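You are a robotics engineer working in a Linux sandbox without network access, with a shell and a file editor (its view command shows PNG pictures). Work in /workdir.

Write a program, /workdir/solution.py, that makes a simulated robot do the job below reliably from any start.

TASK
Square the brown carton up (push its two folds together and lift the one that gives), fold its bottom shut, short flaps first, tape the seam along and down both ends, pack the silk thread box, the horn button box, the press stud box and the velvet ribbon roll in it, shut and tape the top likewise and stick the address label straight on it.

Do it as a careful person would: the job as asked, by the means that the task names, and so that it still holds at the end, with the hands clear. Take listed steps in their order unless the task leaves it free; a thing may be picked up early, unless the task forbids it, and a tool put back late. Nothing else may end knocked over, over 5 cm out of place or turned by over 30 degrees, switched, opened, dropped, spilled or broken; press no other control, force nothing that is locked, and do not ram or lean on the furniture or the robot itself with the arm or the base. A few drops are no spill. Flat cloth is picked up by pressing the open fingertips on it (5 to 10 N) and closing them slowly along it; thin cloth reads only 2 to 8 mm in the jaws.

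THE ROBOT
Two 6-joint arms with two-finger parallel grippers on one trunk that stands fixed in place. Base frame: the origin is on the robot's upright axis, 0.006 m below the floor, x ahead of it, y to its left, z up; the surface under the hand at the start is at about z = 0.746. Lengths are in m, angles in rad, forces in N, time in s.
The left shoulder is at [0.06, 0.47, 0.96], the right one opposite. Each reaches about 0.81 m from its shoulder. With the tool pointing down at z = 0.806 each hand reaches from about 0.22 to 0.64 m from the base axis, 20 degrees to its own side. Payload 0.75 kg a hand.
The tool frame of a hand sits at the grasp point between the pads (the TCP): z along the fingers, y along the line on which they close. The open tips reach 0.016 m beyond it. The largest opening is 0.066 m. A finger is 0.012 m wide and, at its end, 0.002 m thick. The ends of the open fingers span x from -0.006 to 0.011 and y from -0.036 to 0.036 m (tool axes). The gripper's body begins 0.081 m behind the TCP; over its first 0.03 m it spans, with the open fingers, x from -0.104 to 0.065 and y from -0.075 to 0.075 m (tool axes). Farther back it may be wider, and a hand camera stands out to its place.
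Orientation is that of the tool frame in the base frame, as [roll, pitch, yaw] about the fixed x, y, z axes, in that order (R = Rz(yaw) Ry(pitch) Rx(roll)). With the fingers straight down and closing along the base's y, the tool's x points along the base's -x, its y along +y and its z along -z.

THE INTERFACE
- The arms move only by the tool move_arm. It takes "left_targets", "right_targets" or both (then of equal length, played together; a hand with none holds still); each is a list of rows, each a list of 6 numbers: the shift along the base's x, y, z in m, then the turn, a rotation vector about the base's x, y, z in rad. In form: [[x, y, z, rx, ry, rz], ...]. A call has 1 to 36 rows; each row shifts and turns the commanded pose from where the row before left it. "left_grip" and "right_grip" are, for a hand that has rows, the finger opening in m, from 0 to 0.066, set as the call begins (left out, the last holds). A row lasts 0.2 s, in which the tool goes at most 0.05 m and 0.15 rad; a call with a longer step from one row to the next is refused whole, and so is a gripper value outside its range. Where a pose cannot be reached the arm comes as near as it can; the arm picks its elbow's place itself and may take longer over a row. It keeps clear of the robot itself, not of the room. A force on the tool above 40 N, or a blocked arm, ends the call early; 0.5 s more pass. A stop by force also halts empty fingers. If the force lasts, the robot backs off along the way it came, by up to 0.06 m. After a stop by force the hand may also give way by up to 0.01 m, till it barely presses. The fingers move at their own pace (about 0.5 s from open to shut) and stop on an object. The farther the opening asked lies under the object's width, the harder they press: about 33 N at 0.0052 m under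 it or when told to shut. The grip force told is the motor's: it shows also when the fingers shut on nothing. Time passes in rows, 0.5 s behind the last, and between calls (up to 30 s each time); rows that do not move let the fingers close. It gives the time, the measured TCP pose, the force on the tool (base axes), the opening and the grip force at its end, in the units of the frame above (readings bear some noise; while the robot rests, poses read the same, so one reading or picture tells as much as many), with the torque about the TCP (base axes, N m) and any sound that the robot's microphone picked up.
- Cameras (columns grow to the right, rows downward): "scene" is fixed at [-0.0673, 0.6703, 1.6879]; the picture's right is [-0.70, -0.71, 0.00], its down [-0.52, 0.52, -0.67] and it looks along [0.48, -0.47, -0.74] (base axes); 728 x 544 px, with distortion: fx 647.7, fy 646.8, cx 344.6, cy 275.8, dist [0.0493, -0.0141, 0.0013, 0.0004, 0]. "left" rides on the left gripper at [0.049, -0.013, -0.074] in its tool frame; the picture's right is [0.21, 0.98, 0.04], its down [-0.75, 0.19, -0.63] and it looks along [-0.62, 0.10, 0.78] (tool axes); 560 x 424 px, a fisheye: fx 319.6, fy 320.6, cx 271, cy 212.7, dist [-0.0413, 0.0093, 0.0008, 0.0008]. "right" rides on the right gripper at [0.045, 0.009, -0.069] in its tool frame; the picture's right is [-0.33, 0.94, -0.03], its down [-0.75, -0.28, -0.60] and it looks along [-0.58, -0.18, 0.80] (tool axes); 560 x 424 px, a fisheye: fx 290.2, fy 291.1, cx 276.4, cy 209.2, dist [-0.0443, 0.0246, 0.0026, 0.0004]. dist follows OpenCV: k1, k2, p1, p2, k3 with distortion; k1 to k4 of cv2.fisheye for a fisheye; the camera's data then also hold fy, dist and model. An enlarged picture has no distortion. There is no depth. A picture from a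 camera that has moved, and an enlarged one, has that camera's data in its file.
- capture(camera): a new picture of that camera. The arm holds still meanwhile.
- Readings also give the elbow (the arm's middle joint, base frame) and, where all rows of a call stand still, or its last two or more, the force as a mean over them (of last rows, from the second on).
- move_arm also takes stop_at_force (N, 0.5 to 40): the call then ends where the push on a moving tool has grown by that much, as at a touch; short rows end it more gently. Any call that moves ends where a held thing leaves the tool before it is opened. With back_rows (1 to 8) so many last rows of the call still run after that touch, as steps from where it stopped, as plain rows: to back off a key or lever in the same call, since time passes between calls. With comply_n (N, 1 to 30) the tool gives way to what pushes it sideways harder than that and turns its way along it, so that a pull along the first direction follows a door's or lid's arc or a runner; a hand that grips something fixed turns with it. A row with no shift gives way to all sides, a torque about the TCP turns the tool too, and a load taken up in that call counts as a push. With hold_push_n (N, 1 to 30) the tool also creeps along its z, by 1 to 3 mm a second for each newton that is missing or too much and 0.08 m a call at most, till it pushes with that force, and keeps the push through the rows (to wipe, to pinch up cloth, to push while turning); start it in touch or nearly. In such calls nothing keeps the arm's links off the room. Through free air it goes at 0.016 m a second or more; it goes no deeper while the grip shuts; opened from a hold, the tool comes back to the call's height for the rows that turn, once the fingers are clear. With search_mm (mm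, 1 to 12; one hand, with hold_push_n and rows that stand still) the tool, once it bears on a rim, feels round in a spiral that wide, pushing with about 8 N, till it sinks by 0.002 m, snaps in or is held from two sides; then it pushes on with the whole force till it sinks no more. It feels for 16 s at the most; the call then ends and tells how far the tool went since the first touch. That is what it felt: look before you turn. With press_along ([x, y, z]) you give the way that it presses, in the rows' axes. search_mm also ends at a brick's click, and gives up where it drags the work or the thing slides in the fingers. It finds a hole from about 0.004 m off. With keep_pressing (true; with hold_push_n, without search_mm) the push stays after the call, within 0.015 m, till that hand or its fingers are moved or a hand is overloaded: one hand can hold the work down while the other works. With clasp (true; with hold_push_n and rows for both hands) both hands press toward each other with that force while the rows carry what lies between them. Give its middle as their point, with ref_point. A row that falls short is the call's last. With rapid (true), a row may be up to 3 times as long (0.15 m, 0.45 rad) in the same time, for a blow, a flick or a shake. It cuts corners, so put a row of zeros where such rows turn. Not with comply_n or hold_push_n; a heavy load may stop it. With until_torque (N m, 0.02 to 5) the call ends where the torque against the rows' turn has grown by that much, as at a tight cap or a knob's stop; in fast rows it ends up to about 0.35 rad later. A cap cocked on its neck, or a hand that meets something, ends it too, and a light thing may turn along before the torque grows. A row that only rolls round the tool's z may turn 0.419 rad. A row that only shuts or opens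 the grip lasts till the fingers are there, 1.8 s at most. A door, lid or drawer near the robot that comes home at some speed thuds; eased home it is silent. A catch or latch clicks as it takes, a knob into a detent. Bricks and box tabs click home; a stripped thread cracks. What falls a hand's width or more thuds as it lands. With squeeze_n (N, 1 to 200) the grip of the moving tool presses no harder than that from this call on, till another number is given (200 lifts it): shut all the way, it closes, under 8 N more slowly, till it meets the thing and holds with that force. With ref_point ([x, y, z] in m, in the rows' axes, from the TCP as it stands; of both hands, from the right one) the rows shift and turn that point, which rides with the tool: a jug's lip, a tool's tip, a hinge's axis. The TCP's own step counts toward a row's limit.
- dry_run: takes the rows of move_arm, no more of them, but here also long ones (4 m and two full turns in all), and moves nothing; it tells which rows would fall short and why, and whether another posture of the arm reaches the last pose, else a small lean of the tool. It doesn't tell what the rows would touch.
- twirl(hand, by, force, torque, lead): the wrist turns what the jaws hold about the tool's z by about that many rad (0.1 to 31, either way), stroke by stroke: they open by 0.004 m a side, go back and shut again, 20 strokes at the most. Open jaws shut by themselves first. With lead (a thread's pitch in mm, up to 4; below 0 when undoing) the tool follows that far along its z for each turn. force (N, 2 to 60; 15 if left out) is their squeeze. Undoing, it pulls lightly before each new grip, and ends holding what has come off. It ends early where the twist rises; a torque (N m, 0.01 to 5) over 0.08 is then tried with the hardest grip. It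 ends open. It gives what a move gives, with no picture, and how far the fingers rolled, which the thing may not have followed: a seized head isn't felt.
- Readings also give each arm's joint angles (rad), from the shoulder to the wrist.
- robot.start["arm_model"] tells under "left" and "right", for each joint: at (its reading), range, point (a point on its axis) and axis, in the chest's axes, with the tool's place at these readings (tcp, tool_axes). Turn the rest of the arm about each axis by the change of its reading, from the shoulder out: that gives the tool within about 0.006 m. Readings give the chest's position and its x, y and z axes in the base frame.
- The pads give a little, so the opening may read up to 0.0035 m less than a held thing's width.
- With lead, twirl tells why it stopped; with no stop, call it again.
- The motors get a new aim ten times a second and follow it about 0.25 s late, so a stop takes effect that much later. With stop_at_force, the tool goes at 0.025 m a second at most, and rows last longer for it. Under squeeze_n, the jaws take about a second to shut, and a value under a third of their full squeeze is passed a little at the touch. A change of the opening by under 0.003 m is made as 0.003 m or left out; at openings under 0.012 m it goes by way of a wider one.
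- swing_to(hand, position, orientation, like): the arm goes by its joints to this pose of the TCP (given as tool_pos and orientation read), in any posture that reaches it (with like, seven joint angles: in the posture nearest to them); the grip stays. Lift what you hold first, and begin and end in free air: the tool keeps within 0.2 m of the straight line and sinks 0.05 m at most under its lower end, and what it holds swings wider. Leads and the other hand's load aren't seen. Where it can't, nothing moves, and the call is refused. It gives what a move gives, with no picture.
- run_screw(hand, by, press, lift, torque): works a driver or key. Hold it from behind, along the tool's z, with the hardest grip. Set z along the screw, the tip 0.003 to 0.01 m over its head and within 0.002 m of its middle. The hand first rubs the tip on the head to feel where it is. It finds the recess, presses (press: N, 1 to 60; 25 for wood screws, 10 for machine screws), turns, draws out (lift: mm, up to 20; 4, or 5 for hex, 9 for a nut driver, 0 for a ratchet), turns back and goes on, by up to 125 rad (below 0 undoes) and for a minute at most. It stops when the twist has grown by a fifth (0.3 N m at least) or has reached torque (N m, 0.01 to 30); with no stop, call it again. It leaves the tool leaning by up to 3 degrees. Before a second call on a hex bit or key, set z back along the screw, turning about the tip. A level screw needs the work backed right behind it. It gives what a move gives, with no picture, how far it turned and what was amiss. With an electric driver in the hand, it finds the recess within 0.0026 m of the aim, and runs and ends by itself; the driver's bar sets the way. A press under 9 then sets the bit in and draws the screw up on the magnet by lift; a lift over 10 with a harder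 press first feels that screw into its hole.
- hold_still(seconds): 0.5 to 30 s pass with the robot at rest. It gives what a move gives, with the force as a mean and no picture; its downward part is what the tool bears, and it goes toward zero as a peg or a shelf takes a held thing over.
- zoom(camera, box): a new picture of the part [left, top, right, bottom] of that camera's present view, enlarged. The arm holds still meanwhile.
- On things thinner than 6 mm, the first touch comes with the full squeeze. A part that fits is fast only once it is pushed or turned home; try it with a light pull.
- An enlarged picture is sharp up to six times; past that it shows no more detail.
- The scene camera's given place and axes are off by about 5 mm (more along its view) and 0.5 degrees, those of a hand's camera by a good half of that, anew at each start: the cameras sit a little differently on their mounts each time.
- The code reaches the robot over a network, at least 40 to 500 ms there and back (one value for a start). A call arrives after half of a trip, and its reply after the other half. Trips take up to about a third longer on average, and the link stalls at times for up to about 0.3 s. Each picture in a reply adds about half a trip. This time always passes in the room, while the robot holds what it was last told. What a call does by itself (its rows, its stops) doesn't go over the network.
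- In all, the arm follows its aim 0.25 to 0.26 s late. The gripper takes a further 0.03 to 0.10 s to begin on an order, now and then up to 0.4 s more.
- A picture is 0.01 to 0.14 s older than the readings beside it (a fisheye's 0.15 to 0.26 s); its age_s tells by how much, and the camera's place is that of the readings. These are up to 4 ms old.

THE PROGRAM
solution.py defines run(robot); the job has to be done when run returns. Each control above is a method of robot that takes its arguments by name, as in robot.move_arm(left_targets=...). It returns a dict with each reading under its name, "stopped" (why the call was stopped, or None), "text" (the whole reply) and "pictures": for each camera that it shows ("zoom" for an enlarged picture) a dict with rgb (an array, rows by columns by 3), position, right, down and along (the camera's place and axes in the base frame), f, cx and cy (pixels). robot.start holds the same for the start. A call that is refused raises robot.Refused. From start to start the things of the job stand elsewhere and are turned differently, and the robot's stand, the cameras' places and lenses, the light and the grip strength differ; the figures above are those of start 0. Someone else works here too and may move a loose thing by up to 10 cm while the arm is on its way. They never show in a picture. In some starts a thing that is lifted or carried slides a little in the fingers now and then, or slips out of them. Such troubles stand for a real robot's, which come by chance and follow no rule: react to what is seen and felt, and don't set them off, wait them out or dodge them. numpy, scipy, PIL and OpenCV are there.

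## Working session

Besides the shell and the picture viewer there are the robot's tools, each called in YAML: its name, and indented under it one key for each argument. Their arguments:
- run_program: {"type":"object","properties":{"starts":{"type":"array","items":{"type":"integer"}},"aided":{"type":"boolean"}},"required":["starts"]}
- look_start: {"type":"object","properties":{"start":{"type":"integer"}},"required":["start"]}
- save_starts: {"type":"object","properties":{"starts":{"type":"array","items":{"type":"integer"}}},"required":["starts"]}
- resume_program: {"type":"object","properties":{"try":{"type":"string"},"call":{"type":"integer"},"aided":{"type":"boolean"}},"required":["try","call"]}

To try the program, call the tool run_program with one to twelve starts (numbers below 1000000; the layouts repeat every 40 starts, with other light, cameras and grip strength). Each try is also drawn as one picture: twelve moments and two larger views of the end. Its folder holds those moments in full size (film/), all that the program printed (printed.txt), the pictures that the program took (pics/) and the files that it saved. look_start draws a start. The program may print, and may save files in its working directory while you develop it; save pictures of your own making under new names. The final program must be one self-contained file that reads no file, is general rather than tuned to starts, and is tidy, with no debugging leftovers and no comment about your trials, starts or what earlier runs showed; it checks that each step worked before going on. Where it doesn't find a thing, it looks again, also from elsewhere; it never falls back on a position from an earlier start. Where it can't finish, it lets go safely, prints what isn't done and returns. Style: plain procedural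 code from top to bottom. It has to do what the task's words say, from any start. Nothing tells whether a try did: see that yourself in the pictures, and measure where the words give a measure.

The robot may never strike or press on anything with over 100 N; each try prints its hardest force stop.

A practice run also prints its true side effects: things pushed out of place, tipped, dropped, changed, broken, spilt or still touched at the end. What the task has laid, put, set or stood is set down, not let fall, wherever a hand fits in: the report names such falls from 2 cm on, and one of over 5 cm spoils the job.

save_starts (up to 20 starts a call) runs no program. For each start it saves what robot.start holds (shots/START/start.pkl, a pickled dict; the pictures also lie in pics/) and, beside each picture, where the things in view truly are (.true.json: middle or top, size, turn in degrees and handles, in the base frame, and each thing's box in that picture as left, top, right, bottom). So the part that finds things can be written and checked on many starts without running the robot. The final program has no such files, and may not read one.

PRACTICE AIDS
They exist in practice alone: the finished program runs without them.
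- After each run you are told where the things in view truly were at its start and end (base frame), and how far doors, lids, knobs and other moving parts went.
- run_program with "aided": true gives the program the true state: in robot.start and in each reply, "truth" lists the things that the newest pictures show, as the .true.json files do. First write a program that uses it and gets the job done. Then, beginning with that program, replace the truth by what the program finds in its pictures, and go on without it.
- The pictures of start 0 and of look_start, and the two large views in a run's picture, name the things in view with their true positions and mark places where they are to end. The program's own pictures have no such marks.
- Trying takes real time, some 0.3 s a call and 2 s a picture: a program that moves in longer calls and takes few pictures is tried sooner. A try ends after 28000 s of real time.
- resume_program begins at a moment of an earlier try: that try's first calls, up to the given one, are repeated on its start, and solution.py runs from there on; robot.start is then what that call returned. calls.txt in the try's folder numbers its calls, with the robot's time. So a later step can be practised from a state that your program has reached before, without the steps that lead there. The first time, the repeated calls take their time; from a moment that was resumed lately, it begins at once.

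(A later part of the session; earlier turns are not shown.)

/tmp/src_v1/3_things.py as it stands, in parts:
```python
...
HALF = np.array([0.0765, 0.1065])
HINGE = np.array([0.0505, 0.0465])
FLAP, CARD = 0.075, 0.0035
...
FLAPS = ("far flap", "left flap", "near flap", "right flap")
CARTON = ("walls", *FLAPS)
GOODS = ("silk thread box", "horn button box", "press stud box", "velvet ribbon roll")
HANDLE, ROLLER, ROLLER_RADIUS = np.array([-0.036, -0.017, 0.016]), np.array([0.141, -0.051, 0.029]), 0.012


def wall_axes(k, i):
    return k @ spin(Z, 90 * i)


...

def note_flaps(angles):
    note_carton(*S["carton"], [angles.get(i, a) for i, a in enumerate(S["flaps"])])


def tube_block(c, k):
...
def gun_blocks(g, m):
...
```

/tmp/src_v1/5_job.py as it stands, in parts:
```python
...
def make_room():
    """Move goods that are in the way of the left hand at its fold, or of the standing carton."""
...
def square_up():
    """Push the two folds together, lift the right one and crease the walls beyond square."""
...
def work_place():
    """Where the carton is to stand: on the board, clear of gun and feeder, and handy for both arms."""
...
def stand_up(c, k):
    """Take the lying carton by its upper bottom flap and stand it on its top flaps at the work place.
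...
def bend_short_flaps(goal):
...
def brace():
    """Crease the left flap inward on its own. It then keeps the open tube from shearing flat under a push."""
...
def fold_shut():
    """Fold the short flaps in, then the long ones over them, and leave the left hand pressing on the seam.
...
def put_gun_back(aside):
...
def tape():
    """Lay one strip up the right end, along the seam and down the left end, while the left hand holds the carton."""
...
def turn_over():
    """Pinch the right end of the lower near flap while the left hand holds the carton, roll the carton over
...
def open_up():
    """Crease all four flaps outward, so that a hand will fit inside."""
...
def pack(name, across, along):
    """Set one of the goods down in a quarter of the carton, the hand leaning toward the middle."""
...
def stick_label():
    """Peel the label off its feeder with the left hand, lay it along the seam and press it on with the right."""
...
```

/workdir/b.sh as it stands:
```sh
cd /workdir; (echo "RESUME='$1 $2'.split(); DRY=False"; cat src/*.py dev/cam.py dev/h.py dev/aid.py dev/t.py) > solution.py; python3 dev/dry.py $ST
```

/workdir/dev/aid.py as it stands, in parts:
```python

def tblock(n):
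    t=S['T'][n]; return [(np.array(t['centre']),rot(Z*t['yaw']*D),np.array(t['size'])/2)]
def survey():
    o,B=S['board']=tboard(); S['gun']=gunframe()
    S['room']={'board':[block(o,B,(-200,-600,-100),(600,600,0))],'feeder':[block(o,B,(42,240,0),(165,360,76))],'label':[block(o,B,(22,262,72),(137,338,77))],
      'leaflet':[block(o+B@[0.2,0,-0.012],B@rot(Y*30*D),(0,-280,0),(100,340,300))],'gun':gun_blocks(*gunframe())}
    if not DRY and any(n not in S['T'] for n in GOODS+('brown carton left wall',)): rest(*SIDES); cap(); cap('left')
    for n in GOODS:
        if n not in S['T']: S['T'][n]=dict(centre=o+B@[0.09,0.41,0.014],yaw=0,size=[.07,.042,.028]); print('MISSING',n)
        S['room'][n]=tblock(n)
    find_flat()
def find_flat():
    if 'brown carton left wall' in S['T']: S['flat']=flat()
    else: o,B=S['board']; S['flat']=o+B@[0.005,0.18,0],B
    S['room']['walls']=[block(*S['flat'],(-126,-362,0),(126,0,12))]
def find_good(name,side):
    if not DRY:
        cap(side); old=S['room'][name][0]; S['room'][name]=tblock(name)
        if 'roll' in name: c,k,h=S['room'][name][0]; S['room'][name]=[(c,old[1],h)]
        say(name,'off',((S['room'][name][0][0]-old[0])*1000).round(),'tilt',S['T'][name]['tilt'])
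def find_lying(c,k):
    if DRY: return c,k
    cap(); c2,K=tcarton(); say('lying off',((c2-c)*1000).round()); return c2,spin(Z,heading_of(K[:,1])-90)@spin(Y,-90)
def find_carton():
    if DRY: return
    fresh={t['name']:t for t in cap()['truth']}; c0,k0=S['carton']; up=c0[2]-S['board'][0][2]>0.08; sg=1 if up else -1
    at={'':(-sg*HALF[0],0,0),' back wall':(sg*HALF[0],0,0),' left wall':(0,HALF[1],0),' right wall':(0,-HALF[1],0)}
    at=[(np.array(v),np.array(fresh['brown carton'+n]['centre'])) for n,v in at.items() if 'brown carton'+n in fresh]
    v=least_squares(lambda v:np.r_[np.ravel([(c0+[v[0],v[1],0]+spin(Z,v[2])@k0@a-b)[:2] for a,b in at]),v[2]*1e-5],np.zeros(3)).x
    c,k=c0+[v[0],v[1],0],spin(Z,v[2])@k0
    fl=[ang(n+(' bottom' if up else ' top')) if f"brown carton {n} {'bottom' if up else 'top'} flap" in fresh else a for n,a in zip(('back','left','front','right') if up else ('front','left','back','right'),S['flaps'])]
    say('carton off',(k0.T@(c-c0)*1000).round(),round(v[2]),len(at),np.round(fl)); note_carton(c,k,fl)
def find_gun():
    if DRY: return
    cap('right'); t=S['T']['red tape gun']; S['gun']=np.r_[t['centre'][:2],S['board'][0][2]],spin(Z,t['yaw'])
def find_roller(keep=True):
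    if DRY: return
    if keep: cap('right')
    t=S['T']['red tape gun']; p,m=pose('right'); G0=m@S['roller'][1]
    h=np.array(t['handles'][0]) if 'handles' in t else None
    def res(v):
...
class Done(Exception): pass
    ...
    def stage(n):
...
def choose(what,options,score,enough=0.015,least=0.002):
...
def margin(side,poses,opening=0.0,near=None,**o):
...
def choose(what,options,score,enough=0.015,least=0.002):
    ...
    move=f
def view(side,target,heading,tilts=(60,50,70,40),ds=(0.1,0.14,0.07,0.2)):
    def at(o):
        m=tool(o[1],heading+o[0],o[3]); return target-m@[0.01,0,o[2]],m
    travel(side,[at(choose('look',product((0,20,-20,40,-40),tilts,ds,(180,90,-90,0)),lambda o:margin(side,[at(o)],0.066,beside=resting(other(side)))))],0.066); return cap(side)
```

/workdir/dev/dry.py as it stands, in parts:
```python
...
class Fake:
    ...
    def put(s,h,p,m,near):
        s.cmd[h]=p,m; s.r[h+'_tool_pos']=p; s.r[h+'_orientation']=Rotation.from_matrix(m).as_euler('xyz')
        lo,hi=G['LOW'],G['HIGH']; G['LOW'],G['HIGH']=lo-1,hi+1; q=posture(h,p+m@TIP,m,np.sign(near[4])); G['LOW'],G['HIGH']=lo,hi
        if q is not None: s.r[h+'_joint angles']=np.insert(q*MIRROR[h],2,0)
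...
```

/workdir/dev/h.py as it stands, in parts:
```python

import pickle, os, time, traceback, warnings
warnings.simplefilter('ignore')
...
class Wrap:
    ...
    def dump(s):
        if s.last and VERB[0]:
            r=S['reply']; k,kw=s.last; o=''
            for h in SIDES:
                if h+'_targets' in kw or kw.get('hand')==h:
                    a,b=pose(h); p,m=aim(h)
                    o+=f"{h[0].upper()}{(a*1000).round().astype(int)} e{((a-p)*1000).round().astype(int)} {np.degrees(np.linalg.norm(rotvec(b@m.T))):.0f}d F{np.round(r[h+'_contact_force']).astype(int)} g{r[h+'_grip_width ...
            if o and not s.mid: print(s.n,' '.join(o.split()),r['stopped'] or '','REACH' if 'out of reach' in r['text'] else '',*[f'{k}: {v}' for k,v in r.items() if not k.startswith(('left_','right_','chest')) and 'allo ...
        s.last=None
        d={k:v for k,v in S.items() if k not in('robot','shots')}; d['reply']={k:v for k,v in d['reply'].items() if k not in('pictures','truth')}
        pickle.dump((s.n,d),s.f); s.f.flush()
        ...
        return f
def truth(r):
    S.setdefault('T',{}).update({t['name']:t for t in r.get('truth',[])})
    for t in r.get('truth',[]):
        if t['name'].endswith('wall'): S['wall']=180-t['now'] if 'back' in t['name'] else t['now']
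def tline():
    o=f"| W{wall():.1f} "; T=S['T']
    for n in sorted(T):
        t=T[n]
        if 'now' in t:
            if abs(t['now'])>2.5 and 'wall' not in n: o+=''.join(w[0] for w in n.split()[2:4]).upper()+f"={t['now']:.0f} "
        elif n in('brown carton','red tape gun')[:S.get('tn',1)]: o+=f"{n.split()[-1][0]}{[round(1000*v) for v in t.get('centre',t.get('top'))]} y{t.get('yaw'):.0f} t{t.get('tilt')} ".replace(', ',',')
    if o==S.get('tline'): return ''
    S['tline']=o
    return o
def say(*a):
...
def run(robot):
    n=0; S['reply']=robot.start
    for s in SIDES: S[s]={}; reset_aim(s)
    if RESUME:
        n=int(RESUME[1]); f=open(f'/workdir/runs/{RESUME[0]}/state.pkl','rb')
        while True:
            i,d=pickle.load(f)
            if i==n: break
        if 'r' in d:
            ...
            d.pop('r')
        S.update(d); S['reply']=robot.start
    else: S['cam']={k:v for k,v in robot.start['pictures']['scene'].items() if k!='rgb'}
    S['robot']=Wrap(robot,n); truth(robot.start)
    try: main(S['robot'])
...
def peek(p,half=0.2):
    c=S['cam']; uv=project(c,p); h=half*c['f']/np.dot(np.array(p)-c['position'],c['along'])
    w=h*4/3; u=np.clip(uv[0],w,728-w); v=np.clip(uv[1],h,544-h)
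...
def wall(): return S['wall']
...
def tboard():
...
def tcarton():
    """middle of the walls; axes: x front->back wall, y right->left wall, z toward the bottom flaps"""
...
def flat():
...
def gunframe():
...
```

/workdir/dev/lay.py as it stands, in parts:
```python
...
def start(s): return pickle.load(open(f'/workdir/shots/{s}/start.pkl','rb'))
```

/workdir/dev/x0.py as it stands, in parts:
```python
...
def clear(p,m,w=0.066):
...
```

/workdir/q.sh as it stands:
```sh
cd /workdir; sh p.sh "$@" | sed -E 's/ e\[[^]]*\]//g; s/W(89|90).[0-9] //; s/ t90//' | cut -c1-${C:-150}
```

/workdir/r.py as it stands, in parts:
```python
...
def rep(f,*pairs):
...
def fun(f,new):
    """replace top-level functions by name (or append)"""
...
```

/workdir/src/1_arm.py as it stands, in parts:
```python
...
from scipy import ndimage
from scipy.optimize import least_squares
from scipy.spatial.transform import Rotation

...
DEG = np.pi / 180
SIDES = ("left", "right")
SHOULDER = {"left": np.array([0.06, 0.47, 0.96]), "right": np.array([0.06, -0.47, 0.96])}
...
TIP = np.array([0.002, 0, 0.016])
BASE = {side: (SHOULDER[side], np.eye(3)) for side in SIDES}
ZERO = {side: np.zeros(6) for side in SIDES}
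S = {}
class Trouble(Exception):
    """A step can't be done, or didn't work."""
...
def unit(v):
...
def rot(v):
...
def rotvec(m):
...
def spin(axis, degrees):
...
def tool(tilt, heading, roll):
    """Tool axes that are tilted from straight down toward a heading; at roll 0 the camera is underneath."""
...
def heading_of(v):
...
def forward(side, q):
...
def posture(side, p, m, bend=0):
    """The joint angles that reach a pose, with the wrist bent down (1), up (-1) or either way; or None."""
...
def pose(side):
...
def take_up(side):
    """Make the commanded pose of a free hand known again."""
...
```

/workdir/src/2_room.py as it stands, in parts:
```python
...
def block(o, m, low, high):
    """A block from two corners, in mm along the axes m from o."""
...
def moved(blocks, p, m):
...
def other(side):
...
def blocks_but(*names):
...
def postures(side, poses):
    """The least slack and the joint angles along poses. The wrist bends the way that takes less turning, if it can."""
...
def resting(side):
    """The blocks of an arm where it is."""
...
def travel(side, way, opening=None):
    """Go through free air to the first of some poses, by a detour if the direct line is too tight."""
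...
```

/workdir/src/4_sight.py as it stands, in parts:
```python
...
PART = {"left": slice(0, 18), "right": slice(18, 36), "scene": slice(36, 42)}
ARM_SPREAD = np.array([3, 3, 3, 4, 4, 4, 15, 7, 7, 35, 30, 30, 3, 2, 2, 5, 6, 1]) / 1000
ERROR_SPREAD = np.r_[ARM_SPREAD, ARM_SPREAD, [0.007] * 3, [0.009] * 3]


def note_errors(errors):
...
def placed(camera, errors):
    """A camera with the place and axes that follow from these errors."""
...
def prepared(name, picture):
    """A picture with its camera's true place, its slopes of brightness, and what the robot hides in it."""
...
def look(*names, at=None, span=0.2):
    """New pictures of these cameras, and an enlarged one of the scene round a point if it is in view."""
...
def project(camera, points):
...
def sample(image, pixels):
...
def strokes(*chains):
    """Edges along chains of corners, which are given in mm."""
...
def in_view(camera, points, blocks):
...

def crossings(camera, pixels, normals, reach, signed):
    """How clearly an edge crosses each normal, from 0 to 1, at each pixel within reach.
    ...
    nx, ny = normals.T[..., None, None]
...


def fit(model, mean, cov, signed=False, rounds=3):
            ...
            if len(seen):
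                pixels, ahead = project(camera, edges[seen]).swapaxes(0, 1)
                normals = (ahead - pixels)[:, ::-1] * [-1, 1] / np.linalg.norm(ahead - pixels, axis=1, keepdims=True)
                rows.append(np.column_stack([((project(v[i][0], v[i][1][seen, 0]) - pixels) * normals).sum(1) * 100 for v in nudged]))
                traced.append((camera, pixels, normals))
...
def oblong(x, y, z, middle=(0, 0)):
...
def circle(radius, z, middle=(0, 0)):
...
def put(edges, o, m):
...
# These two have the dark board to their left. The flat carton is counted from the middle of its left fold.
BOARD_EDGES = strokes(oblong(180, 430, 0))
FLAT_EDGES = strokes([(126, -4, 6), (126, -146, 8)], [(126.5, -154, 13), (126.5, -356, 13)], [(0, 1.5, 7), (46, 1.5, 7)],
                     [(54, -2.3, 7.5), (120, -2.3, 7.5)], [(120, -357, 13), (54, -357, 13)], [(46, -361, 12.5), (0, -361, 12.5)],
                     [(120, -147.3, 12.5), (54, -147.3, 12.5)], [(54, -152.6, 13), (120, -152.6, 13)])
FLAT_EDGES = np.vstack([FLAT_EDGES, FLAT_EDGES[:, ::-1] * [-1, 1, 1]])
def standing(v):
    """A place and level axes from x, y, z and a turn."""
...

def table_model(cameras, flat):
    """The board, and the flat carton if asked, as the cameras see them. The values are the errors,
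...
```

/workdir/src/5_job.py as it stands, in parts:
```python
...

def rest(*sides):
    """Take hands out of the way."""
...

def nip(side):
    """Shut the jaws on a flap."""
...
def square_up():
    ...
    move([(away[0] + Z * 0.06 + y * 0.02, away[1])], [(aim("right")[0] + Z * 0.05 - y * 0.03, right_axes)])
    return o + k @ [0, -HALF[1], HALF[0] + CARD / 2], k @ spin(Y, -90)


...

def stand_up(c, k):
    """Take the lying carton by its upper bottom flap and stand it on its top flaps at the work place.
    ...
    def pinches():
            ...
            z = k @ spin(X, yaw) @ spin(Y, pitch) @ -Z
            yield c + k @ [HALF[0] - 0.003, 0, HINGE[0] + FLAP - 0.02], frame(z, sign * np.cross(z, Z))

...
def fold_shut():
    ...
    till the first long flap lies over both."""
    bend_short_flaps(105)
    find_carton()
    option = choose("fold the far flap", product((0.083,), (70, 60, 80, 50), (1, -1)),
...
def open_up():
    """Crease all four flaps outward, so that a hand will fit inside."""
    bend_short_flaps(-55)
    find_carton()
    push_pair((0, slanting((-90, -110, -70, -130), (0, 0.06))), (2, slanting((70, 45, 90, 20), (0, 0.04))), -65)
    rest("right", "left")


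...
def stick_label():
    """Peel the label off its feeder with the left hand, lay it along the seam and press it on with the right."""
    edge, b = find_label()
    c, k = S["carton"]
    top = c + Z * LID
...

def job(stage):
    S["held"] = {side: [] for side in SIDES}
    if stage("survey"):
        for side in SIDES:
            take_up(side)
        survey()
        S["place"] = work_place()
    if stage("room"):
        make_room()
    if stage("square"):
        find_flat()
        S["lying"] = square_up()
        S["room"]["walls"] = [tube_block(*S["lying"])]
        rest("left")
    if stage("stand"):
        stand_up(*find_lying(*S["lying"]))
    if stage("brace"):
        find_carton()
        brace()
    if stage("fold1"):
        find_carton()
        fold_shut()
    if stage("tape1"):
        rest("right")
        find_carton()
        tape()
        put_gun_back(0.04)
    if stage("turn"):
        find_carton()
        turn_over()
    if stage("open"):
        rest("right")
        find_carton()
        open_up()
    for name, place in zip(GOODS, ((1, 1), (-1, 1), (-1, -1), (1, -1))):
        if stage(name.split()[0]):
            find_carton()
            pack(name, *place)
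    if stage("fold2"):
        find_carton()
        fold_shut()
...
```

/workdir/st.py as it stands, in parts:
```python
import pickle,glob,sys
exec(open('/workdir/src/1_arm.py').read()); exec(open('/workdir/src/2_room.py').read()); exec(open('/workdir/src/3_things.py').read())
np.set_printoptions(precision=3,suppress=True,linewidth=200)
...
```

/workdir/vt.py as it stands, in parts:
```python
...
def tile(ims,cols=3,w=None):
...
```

```bash
cd /workdir && python3 - <<'EOF'
from r import *
T='src/3_things.py'; V='src/4_sight.py'
s=open(T).read(); i=s.index('def wall_axes'); j=s.index('def note_flaps')
s=s[:i]+'''def wall_frame(c, k, i, shear):
    """The middle of a wall, and axes with x out of its outer face and z up."""
    return c + k @ spin(Z, 90 * i + shear * (1 - i % 2)) @ X * HALF[i % 2], k @ spin(Z, 90 * i + shear * (i % 2))


def flap_frame(c, k, i, angle):
    """The middle of a flap's crease, and axes with x out of its outer face and z toward its edge."""
    o, m = wall_frame(c, k, i, S["shear"])
    return o + m[:, 2] * HINGE[i % 2], m @ spin(Y, -angle)


def flap_block(c, k, i, angle):
    wide = HALF[1 - i % 2] * 1000 - 1
    return block(*flap_frame(c, k, i, angle), (-2, -wide, 0), (2, wide, FLAP * 1000))


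def note_carton(c, k, flaps, shear=0.0):
    S.update(carton=(c, k), flaps=list(flaps), shear=shear)
    wide, high, depth = 1000 * HALF[::-1], 1000 * HINGE, 1000 * (c - S["board"][0])[2]
    S["room"]["walls"] = [block(*wall_frame(c, k, i, shear), (-2, -wide[i % 2], -depth), (2, wide[i % 2], high[i % 2]))
                          for i in range(4)]
    for i, name in enumerate(FLAPS):
        S["room"][name] = [flap_block(c, k, i, flaps[i])]


'''+s[j:]
s=s.replace('for i, a in enumerate(S["flaps"])])','for i, a in enumerate(S["flaps"])], S["shear"])')
s=s.replace('''GOODS = ("silk thread box", "horn button box", "press stud box", "velvet ribbon roll")
''','''GOODS = {"silk thread box": (85, 45, 32), "horn button box": (60, 48, 30), "press stud box": (70, 42, 26),
         "velvet ribbon roll": (52, 52, 28)}
''')
s+='''

def ground(p):
    """The place under a point, on the board or on the table beside it."""
    o, b = S["board"]
    return np.r_[p[:2], o[2] - 0.012 * np.any(np.abs((p - o) @ b)[:2] > BOARD)]
'''
s=s.replace('HALF = ','BOARD = np.array([0.18, 0.43])\nHALF = ',1)
open(T,'w').write(s)
s=open(V).read(); s=s[:s.index('def table_model')].replace('oblong(180, 430, 0)','oblong(*BOARD * 1000, 0)')
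s+='''def match(views):
    """How well edges lie on those in the pictures as they are."""
    total = 0.0
    for camera, edges, blocks in views:
        seen = in_view(camera, edges[:, 0], blocks)
        if seen.any():
            total += (crossings(camera, *trace(camera, edges[seen]), 3, False)[:, 1:-1].max(1) - 0.25).sum()
    return total


# ---------------------------------------------------------------- finding things
# A shape gives a thing's edges and blocks from its x, y, z, turn and further values.
# A hue is a direction in the plane of red against green and blue against green.

EYE, GAZE = np.array([0.045, 0, -0.087]), unit([-0.45, 0, 0.9])
HUES = dict(zip([*GOODS, "tape gun"], map(unit, ((22, 30), (-24, -33), (-12, 26), (80, -15), (85, -15)))))
GUN_EDGES = strokes(circle(54.2, 54.3, (36, 8.7)), circle(37.8, 54.3, (36, 8.7)), oblong(65, 11, 42.8, (-87, -17.7)))
LABEL_EDGES = strokes(oblong(57, 38, 0))


def watch(side, target, far, turn=0, tilts=(20, 10, 30, 0)):
    """Take a free hand to where its camera sees a point from its own side."""
    heading = heading_of(target - SHOULDER[side]) + turn
    poses = ((target - m @ (EYE + GAZE * (far + more)), m) for more in (0, 0.06, -0.06, 0.12) for m in (
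        tool(tilt, heading + swing, 0) for swing, tilt in product((0, 20, -20, 40, -40), tilts)))
    travel(side, [choose("look", poses, lambda at: margin(side, [at], 0.066, beside=resting(other(side))))], 0.066)


def rest(*sides):
    """Take hands out of the way, to where they overlook the work place."""
    for side in sides:
        watch(side, S["place"][0] + Z * 0.02, 0.55 if side == "left" else 0.38)


def chroma(camera, points):
    shade = sample(camera["shade"], project(camera, points))
    return shade[..., ::2] - shade[..., 1:2] - S["cast"][camera["name"]]


def tinted_spots(cameras, hue, around, blocks):
    """The likeliest places, level with a point and round it, of something that has a hue."""
    grid = around + np.moveaxis(np.mgrid[-0.3:0.3:0.005, -0.6:0.6:0.005, :1], 0, -1)[:, :, 0]
    votes = np.zeros(grid.shape[:2])
    for camera in cameras:
        tint = chroma(camera, grid)
        tinted = (tint @ hue > np.maximum(0.15, 0.9 * np.linalg.norm(tint, axis=2))) & (tint[..., 0] > 0.5 if hue[0] > 0.9 else True)
        if tinted.any():
            votes[tinted] += in_view(camera, grid[tinted], blocks)
    votes = ndimage.gaussian_filter(votes, 4.5) - 0.7 * ndimage.gaussian_filter(votes, 12)
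    peaks = (votes == ndimage.maximum_filter(votes, 7)) & (votes > 0.01)
    return grid[peaks][np.argsort(-votes[peaks])[:3]]


def round_about(mean):
    return [np.r_[mean[:4] + [x, y, 0, turn], mean[4:]] for x, y, turn in
            product(np.arange(-0.09, 0.1, 0.045), np.arange(-0.09, 0.1, 0.045), (-0.25, 0, 0.25))]


def shown(cameras, shape, blocks):
    """The model of a shape in pictures, among other blocks."""
    def model(v):
        edges, own = shape(v)
        return [(camera, edges, [*own, *blocks]) for camera in cameras]
    return model


def looks(what, target, *sides, span=0.2):
    """Pictures of a place: first from where the hands are, then with these free hands taken elsewhere."""
    yield look(*SIDES, at=target, span=span)
    for far, turn in ((0.3, 0), (0.36, 40), (0.42, -40)):
        for side in sides:
            watch(side, target, far + 0.12 * (len(sides) - 1) * (side == "left"), turn)
        yield look(*SIDES, at=target, span=span + 0.1)
    raise Trouble(f"the {what} can't be found")


def locate(what, shape, mean, spread, least, own, *sides, signed=False):
    """Fit a shape where it is thought to be, or else round about; own names its blocks in the room."""
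    for cameras in looks(what, shape(mean)[0].mean((0, 1)), *sides):
        for seeds in ([mean], round_about(mean)):
            v, _, found = best_fit(shown(cameras, shape, blocks_but("leaflet", "board", *own)), seeds, np.diag(spread) ** 2, signed)
            if found.mean() > least and len(found) > 30:
                return v


def table_model(cameras, flat):
    """The board, and the flat carton if asked, as the cameras see them. The values are the errors,
    the board's place and turn, the carton's x, y and turn, and a stray shift and turn of the camera."""
    def model(v):
        edges = [put(BOARD_EDGES, *standing(v[42:46]))] + [put(FLAT_EDGES, *standing(v[[46, 47, 44, 48]]))] * flat
        errors = v[:42] + np.tile(np.r_[v[49:], np.zeros(12)], 3)[:42]
        return [(placed(camera, errors), np.vstack(edges), []) for camera in cameras]
    return model


def find_board():
    """First values for the table's model, from a look over the whole table."""
    middle = np.array([0.45, -0.2, 0.752])
    cov = np.diag(np.r_[ERROR_SPREAD, 0.025, 0.025, 0.01, 0.05, 0.02, 0.02, 0.08, STRAY] ** 2)
    watch("left", middle + Y * 0.25, 0.45, tilts=(0, 10))
    watch("right", middle - Y * 0.05, 0.5, -30, (0, 10))
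    for cameras in looks("board with the flat carton", middle, *SIDES, span=1):
        seeds = (np.r_[S["errors"], middle + [x, y, 0], turn, np.zeros(9)] for x, y, turn in
                 product(np.arange(-0.09, 0.1, 0.06), np.arange(-0.3, 0.25, 0.06), np.arange(-0.3, 0.31, 0.12)))
        v = best_fit(table_model(cameras, False), seeds, cov, True)[0]
        o, b = standing(v[42:46])
        seeds = (np.r_[v[:46], seed[[0, 1, 3]], v[49:]] for seed in round_about(np.r_[o + b[:, 1] * 0.18, v[45]]))
        v, _, found = best_fit(table_model(cameras, True), seeds, cov, True)
        if found.mean() > 0.45:
            return np.r_[S["errors"], v[42:]], cov, cameras


def viewing_poses(side):
    """A round of very different postures in which a hand's camera sees the flat carton."""
    o, k = S["flat"]
    random, found = np.random.default_rng(1), []
    for _ in range(3000):
        m = tool(*random.uniform([0, -180, -180], [85, 180, 180]))
        p = o - k[:, 1] * random.uniform(*((0, 0.1) if side == "left" else (0.1, 0.3))) - m @ (EYE + GAZE * random.uniform(0.27, 0.42))
        if len(found) < 60 and (m @ GAZE)[2] < -0.6 and p[2] > o[2] + 0.13 and margin(side, [(p, m)], 0.066, beside=resting(other(side))) > 0.02:
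            found.append(postures(side, [(p, m)])[1][0])
    picked = [S[side]["q"]]
    for _ in range(9):
        picked.append(max(found, key=lambda q: np.linalg.norm((q - picked) * [2, 2, 2, 1, 1, 0.5], axis=1).min()))
    return [forward(side, q)[2:] for q in sorted(picked[1:], key=lambda q: q[5])]


def survey():
    """Find the board, learn the errors of cameras and arms from many views of it, and find the things on it."""
    def note_table():
        note_errors(v[:42])
        o, b = S["board"] = standing(v[42:46])
        S["flat"] = standing(v[[46, 47, 44, 48]])
        S["room"].update(board=[block(o, b, (-200, -600, -100), (600, 600, 0))],
                         leaflet=[block(o + b @ [0.2, 0, -0.012], b @ spin(Y, 30), (0, -280, 0), (100, 340, 300))])

    def learn(camera):
        new = fit(table_model([camera], True), np.r_[v[:49], 0 * STRAY], block_diag(cov[:49, :49], np.diag(STRAY ** 2)), True)
        return new[:2] if new[2].mean() > 0.4 else (v, cov)

    note_errors(np.zeros(42))
    S["scene"] = prepared("scene", S["robot"].start["pictures"]["scene"])
    S["room"] = {"board": [block(np.zeros(3), np.eye(3), (200, -900, 600), (900, 600, 850))]}
    v, cov, cameras = find_board()
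    for camera in cameras[::-1]:
        v, cov = learn(camera)
    note_table()
    for side in SIDES[::-1]:
        travel(other(side), [(SHOULDER[other(side)] * [5, 1.2, 1.1], tool(0, 0, 0))])
        for at in viewing_poses(side):
            travel(side, [at])
            v, cov = learn(*look(side))
    note_table()
    o, b = S["board"]
    S["scene"], *cameras = (placed(camera, v) for camera in (S["scene"], *cameras))
    bare = put(strokes(oblong(160, 410, 0))[:, 0], o, b)
    S["cast"] = dict.fromkeys(PART, 0)
    for camera in cameras:
        S["cast"][camera["name"]] = np.median(chroma(camera, bare[None, in_view(camera, bare, [])])[0], axis=0)
    S["gun"], S["label"] = (o + b @ [0, -0.32, 0], b @ spin(Z, 10)), (o + b @ [0.08, 0.3, 0.075], b)
    watch("left", o + b @ [0, 0.3, 0], 0.33, tilts=(0, 10, 20))
    watch("right", S["gun"][0], 0.33, tilts=(0, 10, 20))
    find_gun()
    find_label()
    for name in GOODS:
        find_good(name, "left")
    find_flat()


def values(o, m):
    return np.r_[o, heading_of(m[:, 1]) * DEG - np.pi / 2]


def find_flat():
    S["flat"] = standing(locate("flat carton", lambda v: (put(FLAT_EDGES, *standing(v)), []), values(*S["flat"]),
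                                [0.015, 0.015, 0.0005, 0.08], 0.45, CARTON, "right", signed=True))
    S["room"]["walls"] = [block(*S["flat"], (-126, -362, 0), (126, 0, 12))]


def find_gun():
    S["gun"] = standing(locate("tape gun", lambda v: (put(GUN_EDGES, *standing(v)), []), values(ground(S["gun"][0]), S["gun"][1]),
                               [0.015, 0.015, 0.001, 0.1], 0.55, ["gun"], "right"))
    S["room"]["gun"] = gun_blocks(*S["gun"])


def find_roller():
    """See how the tape gun sits in the jaws."""
    def sitting(v):
        axes = rot(v[3:]) @ S["roller"][1]
        return v[:3] - axes @ HANDLE, axes

    cameras = look("right", at=pose("right")[0])
    v, _, found = fit(shown(cameras[:1], lambda v: (put(put(GUN_EDGES, *sitting(v)), *pose("right")), []), []),
                      np.zeros(6), np.diag([0.003, 0.001, 0.003, 0.02, 0.06, 0.02]) ** 2)
    if found.mean() > 0.35:
        g, axes = sitting(v)
        S["roller"], S["held"]["right"] = (g + axes @ ROLLER, axes), gun_blocks(g, axes)


def find_label():
    S["label"] = standing(locate("address label", lambda v: (put(LABEL_EDGES[:, ::-1], *standing(v)), []), values(*S["label"]),
                                 [0.015, 0.015, 0.001, 0.08], 0.55, ["label", "feeder"], "left", signed=True))
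    S["room"].update(feeder=[block(*S["label"], (-38, -60, -75), (85, 60, 1))], label=[block(*S["label"], (-58, -38, -3), (57, 38, 2))])


def find_good(name, side):
    """Find one of the goods by its colour, and fit its outline."""
    half = np.array(GOODS[name]) / 2
    x, y, z = half * [1, 1, 2]
    if "roll" in name:
        edges, cores = strokes(circle(x, z), circle(x, 0)), [(Z * z / 2, spin(Z, a), half * [0.72, 0.72, 1]) for a in (0, 30, 60)]
    else:
        edges = strokes(oblong(x, y, z), oblong(0.9 * x, 0.73 * y, z), oblong(x, y, 0), *zip(oblong(x, y, 0)[1:], oblong(x, y, z)[1:]))
        cores = [(Z * z / 2, np.eye(3), half)]

    def shape(v):
        return put(edges * v[4], *standing(v)), moved([(c * v[4] / 1000, k, h * v[4] / 1000) for c, k, h in cores], *standing(v))

    last = S["room"].pop(name, [])
    around = ground(last[0][0] if last else S["label"][0] - X * 0.08) + Z * 0.02
    blocks = blocks_but("leaflet", "board")
    for cameras in looks(name, around, side):
        seeds = [np.r_[ground(spot), turn, 1] for spot in tinted_spots(cameras, HUES[name], around, blocks)
                 for turn in np.arange(0, 3, 9 if "roll" in name else 0.4)]
        seeds += [np.r_[values(ground(c), k), size[0] * 1000 / x] for c, k, size in last]
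        if seeds:
            spread = [0.012, 0.012, 0.002, 0.001 if "roll" in name else 0.15, 0.04]
            v, _, found = best_fit(shown(cameras, shape, blocks), seeds, np.diag(spread) ** 2)
            if found.mean() > 0.45 and len(found) > 25:
                o, k = standing(v)
                S["room"][name] = [(o + Z * z * v[4] / 2000, k, half * v[4] / 1000)]
                return


def tube_shape(c, k, shear, flaps, bottom_open):
    """Edges and thin blocks of the carton with its upper flaps at these angles."""
    edges, blocks = [], []
    for i, angle in enumerate(flaps):
        o, m = wall_frame(c, k, i, shear)
        hinge, axes = o + m[:, 2] * HINGE[i % 2], m @ spin(Y, -angle)
        wide, high = 1000 * HALF[1 - i % 2], 1000 * HINGE[i % 2]
        edges += [put(FLAP_EDGES[i % 2], hinge, axes), put(WALL_EDGES[bottom_open][i % 2], o, m)]
        blocks += [block(hinge, axes, (-0.2, 4 - wide, 1), (0.2, wide - 4, 73)),
                   block(o, m, (-0.2, -wide, -high - 73 * bottom_open), (0.2, wide, high))]
    return np.vstack(edges), blocks


def find_lying():
    """Find the opened carton as it lies on its lower long wall."""
    o, k = S["flat"]

    def lying(v):
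        c, m = standing(v)
        return c + m @ spin(X, -v[4]) @ Z * HALF[0], m @ spin(Y, -90), v[4]

    def shape(v):
        return tube_shape(*lying(v), v[5:], True)

    seeds = [np.r_[values(o + k @ [0, y - HALF[1], CARD / 2], k), shear, 0, 0, 0, 0]
             for y, shear in product(np.arange(-0.08, 0.09, 0.04), range(-15, 61, 15))]
    for cameras in looks("opened carton", lying(seeds[0])[0] + k[:, 1] * 0.08, *SIDES):
        v, _, found = best_fit(shown(cameras, shape, blocks_but("leaflet", "board", *CARTON)), seeds,
                               np.diag([0.02, 0.02, 0.0005, 0.12, 8, 4, 4, 4, 4]) ** 2)
        if found.mean() > 0.35:
            return lying(v)


def find_carton(*free):
    """Find the standing carton and the angles of its upper flaps."""
    c, k = S["carton"]
    bottom_open = bool(c[2] - S["board"][0][2] > 0.09)
    spread = np.array([0.015, 0.015, 0.0005, 0.1, 6 if bottom_open else 1, 10, 10, 10, 10])
    mean = np.r_[values(c, k), S["shear"], S["flaps"]]
    for cameras in looks("carton", c + Z * 0.02, *free):
        model = shown(cameras, lambda v: tube_shape(*standing(v), v[4], v[5:], bottom_open), blocks_but("leaflet", "board", *CARTON))
        for seeds in ([mean], round_about(mean)):
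            v = best_fit(model, seeds, np.diag(spread) ** 2)[0]
            for i in range(5, 9):
                v[i] = max([v[i], *range(-78, 112, 3)], key=lambda angle: match(model(np.r_[v[:i], angle, v[i + 1:]])) - 0.05 * abs(angle - mean[i]))
            v, _, found = fit(model, v, np.diag(spread / 3) ** 2)
            if found.mean() > 0.35:
                return note_carton(np.r_[v[:2], c[2]], standing(v)[1], v[5:], v[4])
'''
s=s.replace('''LABEL_EDGES = strokes(oblong(57, 38, 0))
''','''LABEL_EDGES = strokes(oblong(57, 38, 0))
FLAP_EDGES = [strokes([(0, -y, 4), (0, -y, 75), (0, y, 75), (0, y, 4)]) for y in (104, 74)]
WALL_EDGES = [[strokes([(1, -y, z), (1, y, z), (1, y, -low), (1, -y, -low)]) for y, z, low in walls]
              for walls in (((107, 50.5, 52), (77, 46.5, 50)), ((107, 50.5, 125.5), (77, 46.5, 123)))]
''')
open(V,'w').write(s)
rep(V,'''                pixels, ahead = project(camera, edges[seen]).swapaxes(0, 1)
                normals = (ahead - pixels)[:, ::-1] * [-1, 1] / np.linalg.norm(ahead - pixels, axis=1, keepdims=True)
''','''                pixels, normals = trace(camera, edges[seen])
''','def crossings(','''def trace(camera, edges):
    """Where strokes lie in a picture, and their normals there."""
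    pixels, ahead = project(camera, edges).swapaxes(0, 1)
    return pixels, (ahead - pixels)[:, ::-1] * [-1, 1] / np.linalg.norm(ahead - pixels, axis=1, keepdims=True)


def crossings(''','''[0.009] * 3]
''','''[0.009] * 3]
STRAY = np.repeat([0.0007, 0.002], 3)
''','HUES = dict(zip([*GOODS, "tape gun"], map(unit, ((22, 30), (-24, -33), (-12, 26), (80, -15), (85, -15)))))','HUES = dict(zip(GOODS, np.array([(0.22, 0.3), (-0.24, -0.33), (-0.12, 0.26), (0.8, -0.15)])))',
'''(tint @ hue > np.maximum(0.15, 0.9 * np.linalg.norm(tint, axis=2))) & (tint[..., 0] > 0.5 if hue[0] > 0.9 else True)''','''tint @ unit(hue) > np.maximum(0.5 * np.linalg.norm(hue), 0.9 * np.linalg.norm(tint, axis=2))''')
rep('src/1_arm.py','from scipy.optimize import least_squares\n','from scipy.linalg import block_diag\n')
s=open(J).read(); i=s.index('def rest('); j=s.index('def nip('); s=s[:i]+s[j:]; open(J,'w').write(s)
rep(J,'''    return o + k @ [0, -HALF[1], HALF[0] + CARD / 2], k @ spin(Y, -90)
''','''    S["room"]["walls"] = [tube_block(o + k @ [0, -HALF[1], HALF[0] + CARD / 2], k @ spin(Y, -90))]
''','def stand_up(c, k):','def stand_up(c, k, shear):','''c + k @ [HALF[0] - 0.003, 0, HINGE[0] + FLAP - 0.02]''','''c + k @ [HALF[0] * math.cos(shear * DEG), 0, HINGE[0] + FLAP - 0.02]''',
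'''    edge, b = find_label()
''','''    watch("left", S["label"][0], 0.3)
    find_label()
    edge, b = S["label"][0] - S["label"][1][:, 0] * 0.057, S["label"][1]
''','''    bend_short_flaps(105)
    find_carton()''','''    bend_short_flaps(105)
    see_carton()''','''    bend_short_flaps(-55)
    find_carton()''','''    bend_short_flaps(-55)
    see_carton()''','''    rest("right", "left")
''','','def nip(','''def see_carton():
    rest("right", "left")
    find_carton(*SIDES)


def nip(''')
fun(J,'''
def job(stage):
    S["held"] = {side: [] for side in SIDES}
    if stage("survey"):
        for side in SIDES:
            take_up(side)
        survey()
        S["place"] = work_place()
    if stage("room"):
        make_room()
    if stage("square"):
        find_flat()
        square_up()
    if stage("stand"):
        rest("left", "right")
        stand_up(*find_lying())
    if stage("brace"):
        see_carton()
        brace()
    if stage("fold1"):
        see_carton()
        fold_shut()
    if stage("tape1"):
        rest("right")
        find_carton("right")
        tape()
        put_gun_back(0.04)
    if stage("turn"):
        see_carton()
        turn_over()
    if stage("open"):
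        see_carton()
        open_up()
    for name, place in zip(GOODS, ((1, 1), (-1, 1), (-1, -1), (1, -1))):
        if stage(name.split()[0]):
            see_carton()
            pack(name, *place)
    if stage("fold2"):
        see_carton()
        fold_shut()
    if stage("tape2"):
        rest("right")
        find_carton("right")
        tape()
        put_gun_back(-0.04)
    if stage("label"):
        see_carton()
        stick_label()
        see_carton()
    stage("end")
''')
# harness
s=open('dev/aid.py').read(); s=s[s.index("STAGES="):]
s=s[:s.index('def view(')]
pre='''
def tblock(n):
    t=S['T'][n]; return [(np.array(t['centre']),rot(Z*t['yaw']*D),np.array(t['size'])/2)]
def I(v): return str(np.round(v).astype(int).tolist()).replace(' ','')
def skew(): return (S['board'][0]-tboard()[0])*[1,0,1]
def dry_survey():
    o,B=S['board']=tboard(); S['gun']=gunframe(); S['label']=o+B@[.08,.3,.075],B
    S['room']={'board':[block(o,B,(-200,-600,-100),(600,600,0))],'feeder':[block(o,B,(42,240,0),(165,360,76))],'label':[block(o,B,(22,262,72),(137,338,77))],
      'leaflet':[block(o+B@[0.2,0,-0.012],B@rot(Y*30*D),(0,-280,0),(100,340,300))],'gun':gun_blocks(*gunframe())}
    for n in GOODS: S['room'][n]=tblock(n)
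    S['flat']=flat() if 'brown carton left wall' in S['T'] else (o+B@[0.005,0.18,0],B); dry_find_flat()
def dry_find_flat(): S['room']['walls']=[block(*S['flat'],(-126,-362,0),(126,0,12))]
def dry_find_lying(): return *S['room']['walls'][0][:2],0
def off_survey(r): return 'board',I((S['board'][0]-tboard()[0])*1000),'zero',I(ZERO['left']*1000),I(ZERO['right']*1000)
def off_find_flat(r): return I((S['flat'][0]-skew()-flat()[0])*1000),
def off_find_gun(r): t=S['T']['red tape gun']; return I((S['gun'][0]-skew()-t['centre']+Z*.029)*1000),round(heading_of(S['gun'][1][:,0])-t['yaw'])
def off_find_label(r): return I((S['label'][0]-skew()-S['T']['address label']['centre'])*1000),
def off_find_good(r,n,side):
    a,b=S['room'][n][0],tblock(n)[0]; return n[:5],I((a[0]-skew()-b[0])*1000),round((heading_of(a[1][:,0])-S['T'][n]['yaw']+90)%180-90)*('roll' not in n),I((a[2]-b[2])*2000),'t',S['T'][n]['tilt']
def off_find_lying(r): return I((r[0]-skew()-tcarton()[0])*1000),round(r[2])
def off_find_carton(r,*a):
    c,k=S['carton']; up=c[2]-S['board'][0][2]>0.08; names=('back','left','front','right') if up else ('front','left','back','right'); F=S['fresh']; e=[]; f=[]
    for i,n in enumerate(names):
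        w='brown carton'+('' if n=='front' else f' {n} wall'); fl=f"brown carton {n} {'bottom' if up else 'top'} flap"
        if w in F: e.append((wall_frame(c,k,i,S['shear'])[0]-skew()-F[w]['centre'])[:2]*1000)
        f.append(f"{S['flaps'][i]:.0f}"+('?' if fl not in F else f"({F[fl]['now']:.0f})" if abs(F[fl]['now']-S['flaps'][i])>3 else ''))
    return I(np.mean(e,0)),round(np.abs(e).max()),'at',I((c-S['place'][0])[:2]*1000),round(heading_of(S['place'][1].T@k[:,0])),'sh',round(S['shear']),'fl',*f
def off_find_roller(r):
    t=S['T']['red tape gun']; p,m=pose('right'); G0=m@S['roller'][1]
    h=np.array(t['handles'][0]) if 'handles' in t else None
    def res(v):
        G=rot(v)@G0; r=[np.arccos(G[2,2])-t['tilt']*D,np.cross(G[:,0],[np.cos(t['yaw']*D),np.sin(t['yaw']*D),0])[2],*(v*0.02)]
        return r+(list((h-t['centre']-G@[-0.094,-0.017,0])/0.095) if h is not None else list(np.cross(G[:,1],G0[:,1])*0.2))
    s=least_squares(res,np.zeros(3)); G=rot(s.x)@G0; R=t['centre']+G@[0.141,-0.051,0]+skew()
    return I(np.degrees(rotvec(G0.T@G))),I(S['carton'][1].T@(p+m@S['roller'][0]-R)*1000),'slip',I(np.degrees(rotvec(S['roller'][1]@tool(33,0,180))))
_fit=fit; _best_fit=best_fit; LAST={}
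def fit(model,*a):
    r=_fit(model,*a); LAST.update(m=model,r=r); return r
def best_fit(model,*a):
    r=_best_fit(model,*a); LAST.update(m=model,r=r); return r
def overlay(name):
    ims=[]
    for c,e,b in LAST['m'](LAST['r'][0]):
        sc=480/c['rgb'].shape[1]; im=cv2.resize((255*(c['rgb']/255.)**0.7).astype(np.uint8),(480,round(c['rgb'].shape[0]*sc)),interpolation=cv2.INTER_AREA)
        for u in (project(c,e[in_view(c,e[:,0],b),0])+0.5)*sc-0.5: cv2.circle(im,tuple(np.rint(u*16).astype(int).tolist()),10,(0,255,0),-1,cv2.LINE_AA,4)
        ims.append(cv2.resize(im,(480,362)))
    cv2.imwrite(f"v{S['robot'].n:03d}_{name}.jpg",np.hstack(ims)[:,:,::-1])
def hook(name):
    f=globals()[name]
    def g(*a):
        if DRY: return globals().get('dry_'+name,lambda *a:None)(*a)
        S['fresh']={}; t=time.process_time(); LAST.clear()
        try: r=f(*a)
        finally:
            if LAST: overlay(name[5:])
        try: o=globals()['off_'+name](r,*a)
        except Exception as e: o=(r,)
        say(name[5:],*((f"q{LAST['r'][2].mean():.2f}/{len(LAST['r'][2])}",) if LAST else ()),*o,*([f'{time.process_time()-t:.0f}s'] if time.process_time()-t>8 else [])); return r
    globals()[name]=g
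for _n in [n for n in globals() if n=='survey' or n.startswith(('find_','seen_'))]: hook(_n)
'''
open('dev/aid.py','w').write(pre+s)
rep('dev/h.py','import pickle,','from scipy.optimize import least_squares\nimport pickle,',"not in('robot','shots')}","not in('robot','shots','fresh')}\n        if 'scene' in d: d['scene']={k:v for k,v in d['scene'].items() if k not in('rgb','shade','slopes','free','robot')}\n        d['reply']=d['reply']",
"def truth(r):\n","def truth(r):\n    S.setdefault('fresh',{}).update({t['name']:t for t in r.get('truth',[])})\n",
"        S.update(d); S['reply']=robot.start\n","        S.update(d); S['reply']=robot.start\n        if 'errors' in S: note_errors(S['errors']); S['scene']['free']=np.zeros((544,728))\n",
'''o=f"| W{wall():.1f} "; T=S['T']''','''o=f"| W{S.get('wall',0):.0f} "; T=S['T']''',"c=S['cam']; uv","c=S['scene']; uv")
rep('b.sh',' dev/cam.py','')
rep('dev/dry.py',"q=posture(h,p+m@TIP,m,np.sign(near[4]));","b0=BASE[h]; BASE[h]=SHOULDER[h],np.eye(3); q=posture(h,p+m@TIP,m,np.sign(near[4])); BASE[h]=b0;")
EOF
sed -i 's/s\/W(89|90).\[0-9\] \/\//s\/W(89|90) \/\//' q.sh; ST=9 sh s.sh - survey end; ST=9 sh s.sh - survey room
```

```text
END 365 1053
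END 2 0
```

run_program:
  starts: [7]
  aided: true

```text
start 7: the program ran to its end; ended at 277 s after 116 calls; force stops 0; side effects: none; picture: runs/087_start7/film.png
truly, at the start (base frame, m): brown carton middle [0.463, -0.104, 0.755], turned -96.0 degrees; silk thread box middle [0.341, 0.15, 0.769], turned -164.0 degrees; brown carton inside top [0.418, -0.099, 0.831], turned -96.0 degrees; horn button box middle [0.383, 0.252, 0.768], turned 92.0 degrees; press stud box middle [0.545, 0.231, 0.766], turned -151.0 degrees; velvet ribbon roll middle [0.431, 0.134, 0.768], turned 23.0 degrees; address label middle [0.559, 0.113, 0.828], turned -96.0 degrees; brown carton left bottom flap middle [0.381, -0.066, 0.761], turned to 0.0 degrees (shut 90.0, open 0.0); brown carton front bottom flap middle [0.374, -0.095, 0.755], turned to 0.0 degrees (shut 90.0, open 0.0); brown carton left wall middle [0.465, -0.074, 0.761], turned to 2.0 degrees (shut 90.0, open 0.0); brown carton back bottom flap middle [0.36, -0.244, 0.764], turned to 0.0 degrees (shut 90.0, open 0.0); black project board middle [0.45, -0.178, 0.747], turned -96.0 degrees; brown carton right bottom flap middle [0.361, -0.275, 0.757], turned to -0.0 degrees (shut 90.0, open 0.0); brown carton back wall middle [0.448, -0.253, 0.764], turned to 178.0 degrees (shut 90.0, open 0.0); brown carton right wall middle [0.445, -0.283, 0.757], turned to 2.0 degrees (shut 90.0, open 0.0); brown carton left top flap middle [0.55, -0.082, 0.761], turned to 0.0 degrees (shut 90.0, open 0.0)
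truly, at the end (base frame, m): brown carton middle [0.463, -0.104, 0.755], turned -96.0 degrees; silk thread box middle [0.341, 0.15, 0.769], turned -164.0 degrees; brown carton inside top [0.418, -0.099, 0.831], turned -96.0 degrees; horn button box middle [0.383, 0.252, 0.768], turned 92.0 degrees; press stud box middle [0.545, 0.231, 0.766], turned -151.0 degrees; velvet ribbon roll middle [0.431, 0.134, 0.768], turned 23.0 degrees; address label middle [0.559, 0.113, 0.828], turned -96.0 degrees; red tape gun middle [0.429, -0.498, 0.782], turned 4.0 degrees; brown carton right bottom flap middle [0.361, -0.275, 0.757], turned to -0.0 degrees (shut 90.0, open 0.0); brown carton right wall middle [0.445, -0.283, 0.757], turned to 2.0 degrees (shut 90.0, open 0.0); brown carton back bottom flap middle [0.36, -0.244, 0.764], turned to 0.0 degrees (shut 90.0, open 0.0); brown carton back wall middle [0.448, -0.253, 0.764], turned to 178.0 degrees (shut 90.0, open 0.0); label feeder middle [0.585, 0.111, 0.79], turned -96.0 degrees; brown carton right top flap middle [0.53, -0.291, 0.757], turned to -0.0 degrees (shut 90.0, open 0.0); brown carton back top flap middle [0.537, -0.261, 0.764], turned to 0.0 degrees (shut 90.0, open 0.0); black project board middle [0.45, -0.178, 0.747], turned -96.0 degrees
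truly, parts that move: brown carton left bottom flap turns from 90 (shut) to 0 (open) degrees: 0 at the start, 0 to 0 on the way, 0 at the end; brown carton front bottom flap turns from 90 (shut) to 0 (open) degrees: 0 at the start, 0 to 0 on the way, 0 at the end; brown carton left wall turns from 90 (shut) to 0 (open) degrees: 2 at the start, 2 to 2 on the way, 2 at the end; brown carton back bottom flap turns from 90 (shut) to 0 (open) degrees: 0 at the start, 0 to 0 on the way, 0 at the end; brown carton right bottom flap turns from 90 (shut) to 0 (open) degrees: -0 at the start, -0 to -0 on the way, -0 at the end; brown carton back wall turns from 90 (shut) to 0 (open) degrees: 178 at the start, 178 to 178 on the way, 178 at the end; brown carton right wall turns from 90 (shut) to 0 (open) degrees: 2 at the start, 2 to 2 on the way, 2 at the end; brown carton left top flap turns from 90 (shut) to 0 (open) degrees: 0 at the start, 0 to 0 on the way, 0 at the end
```

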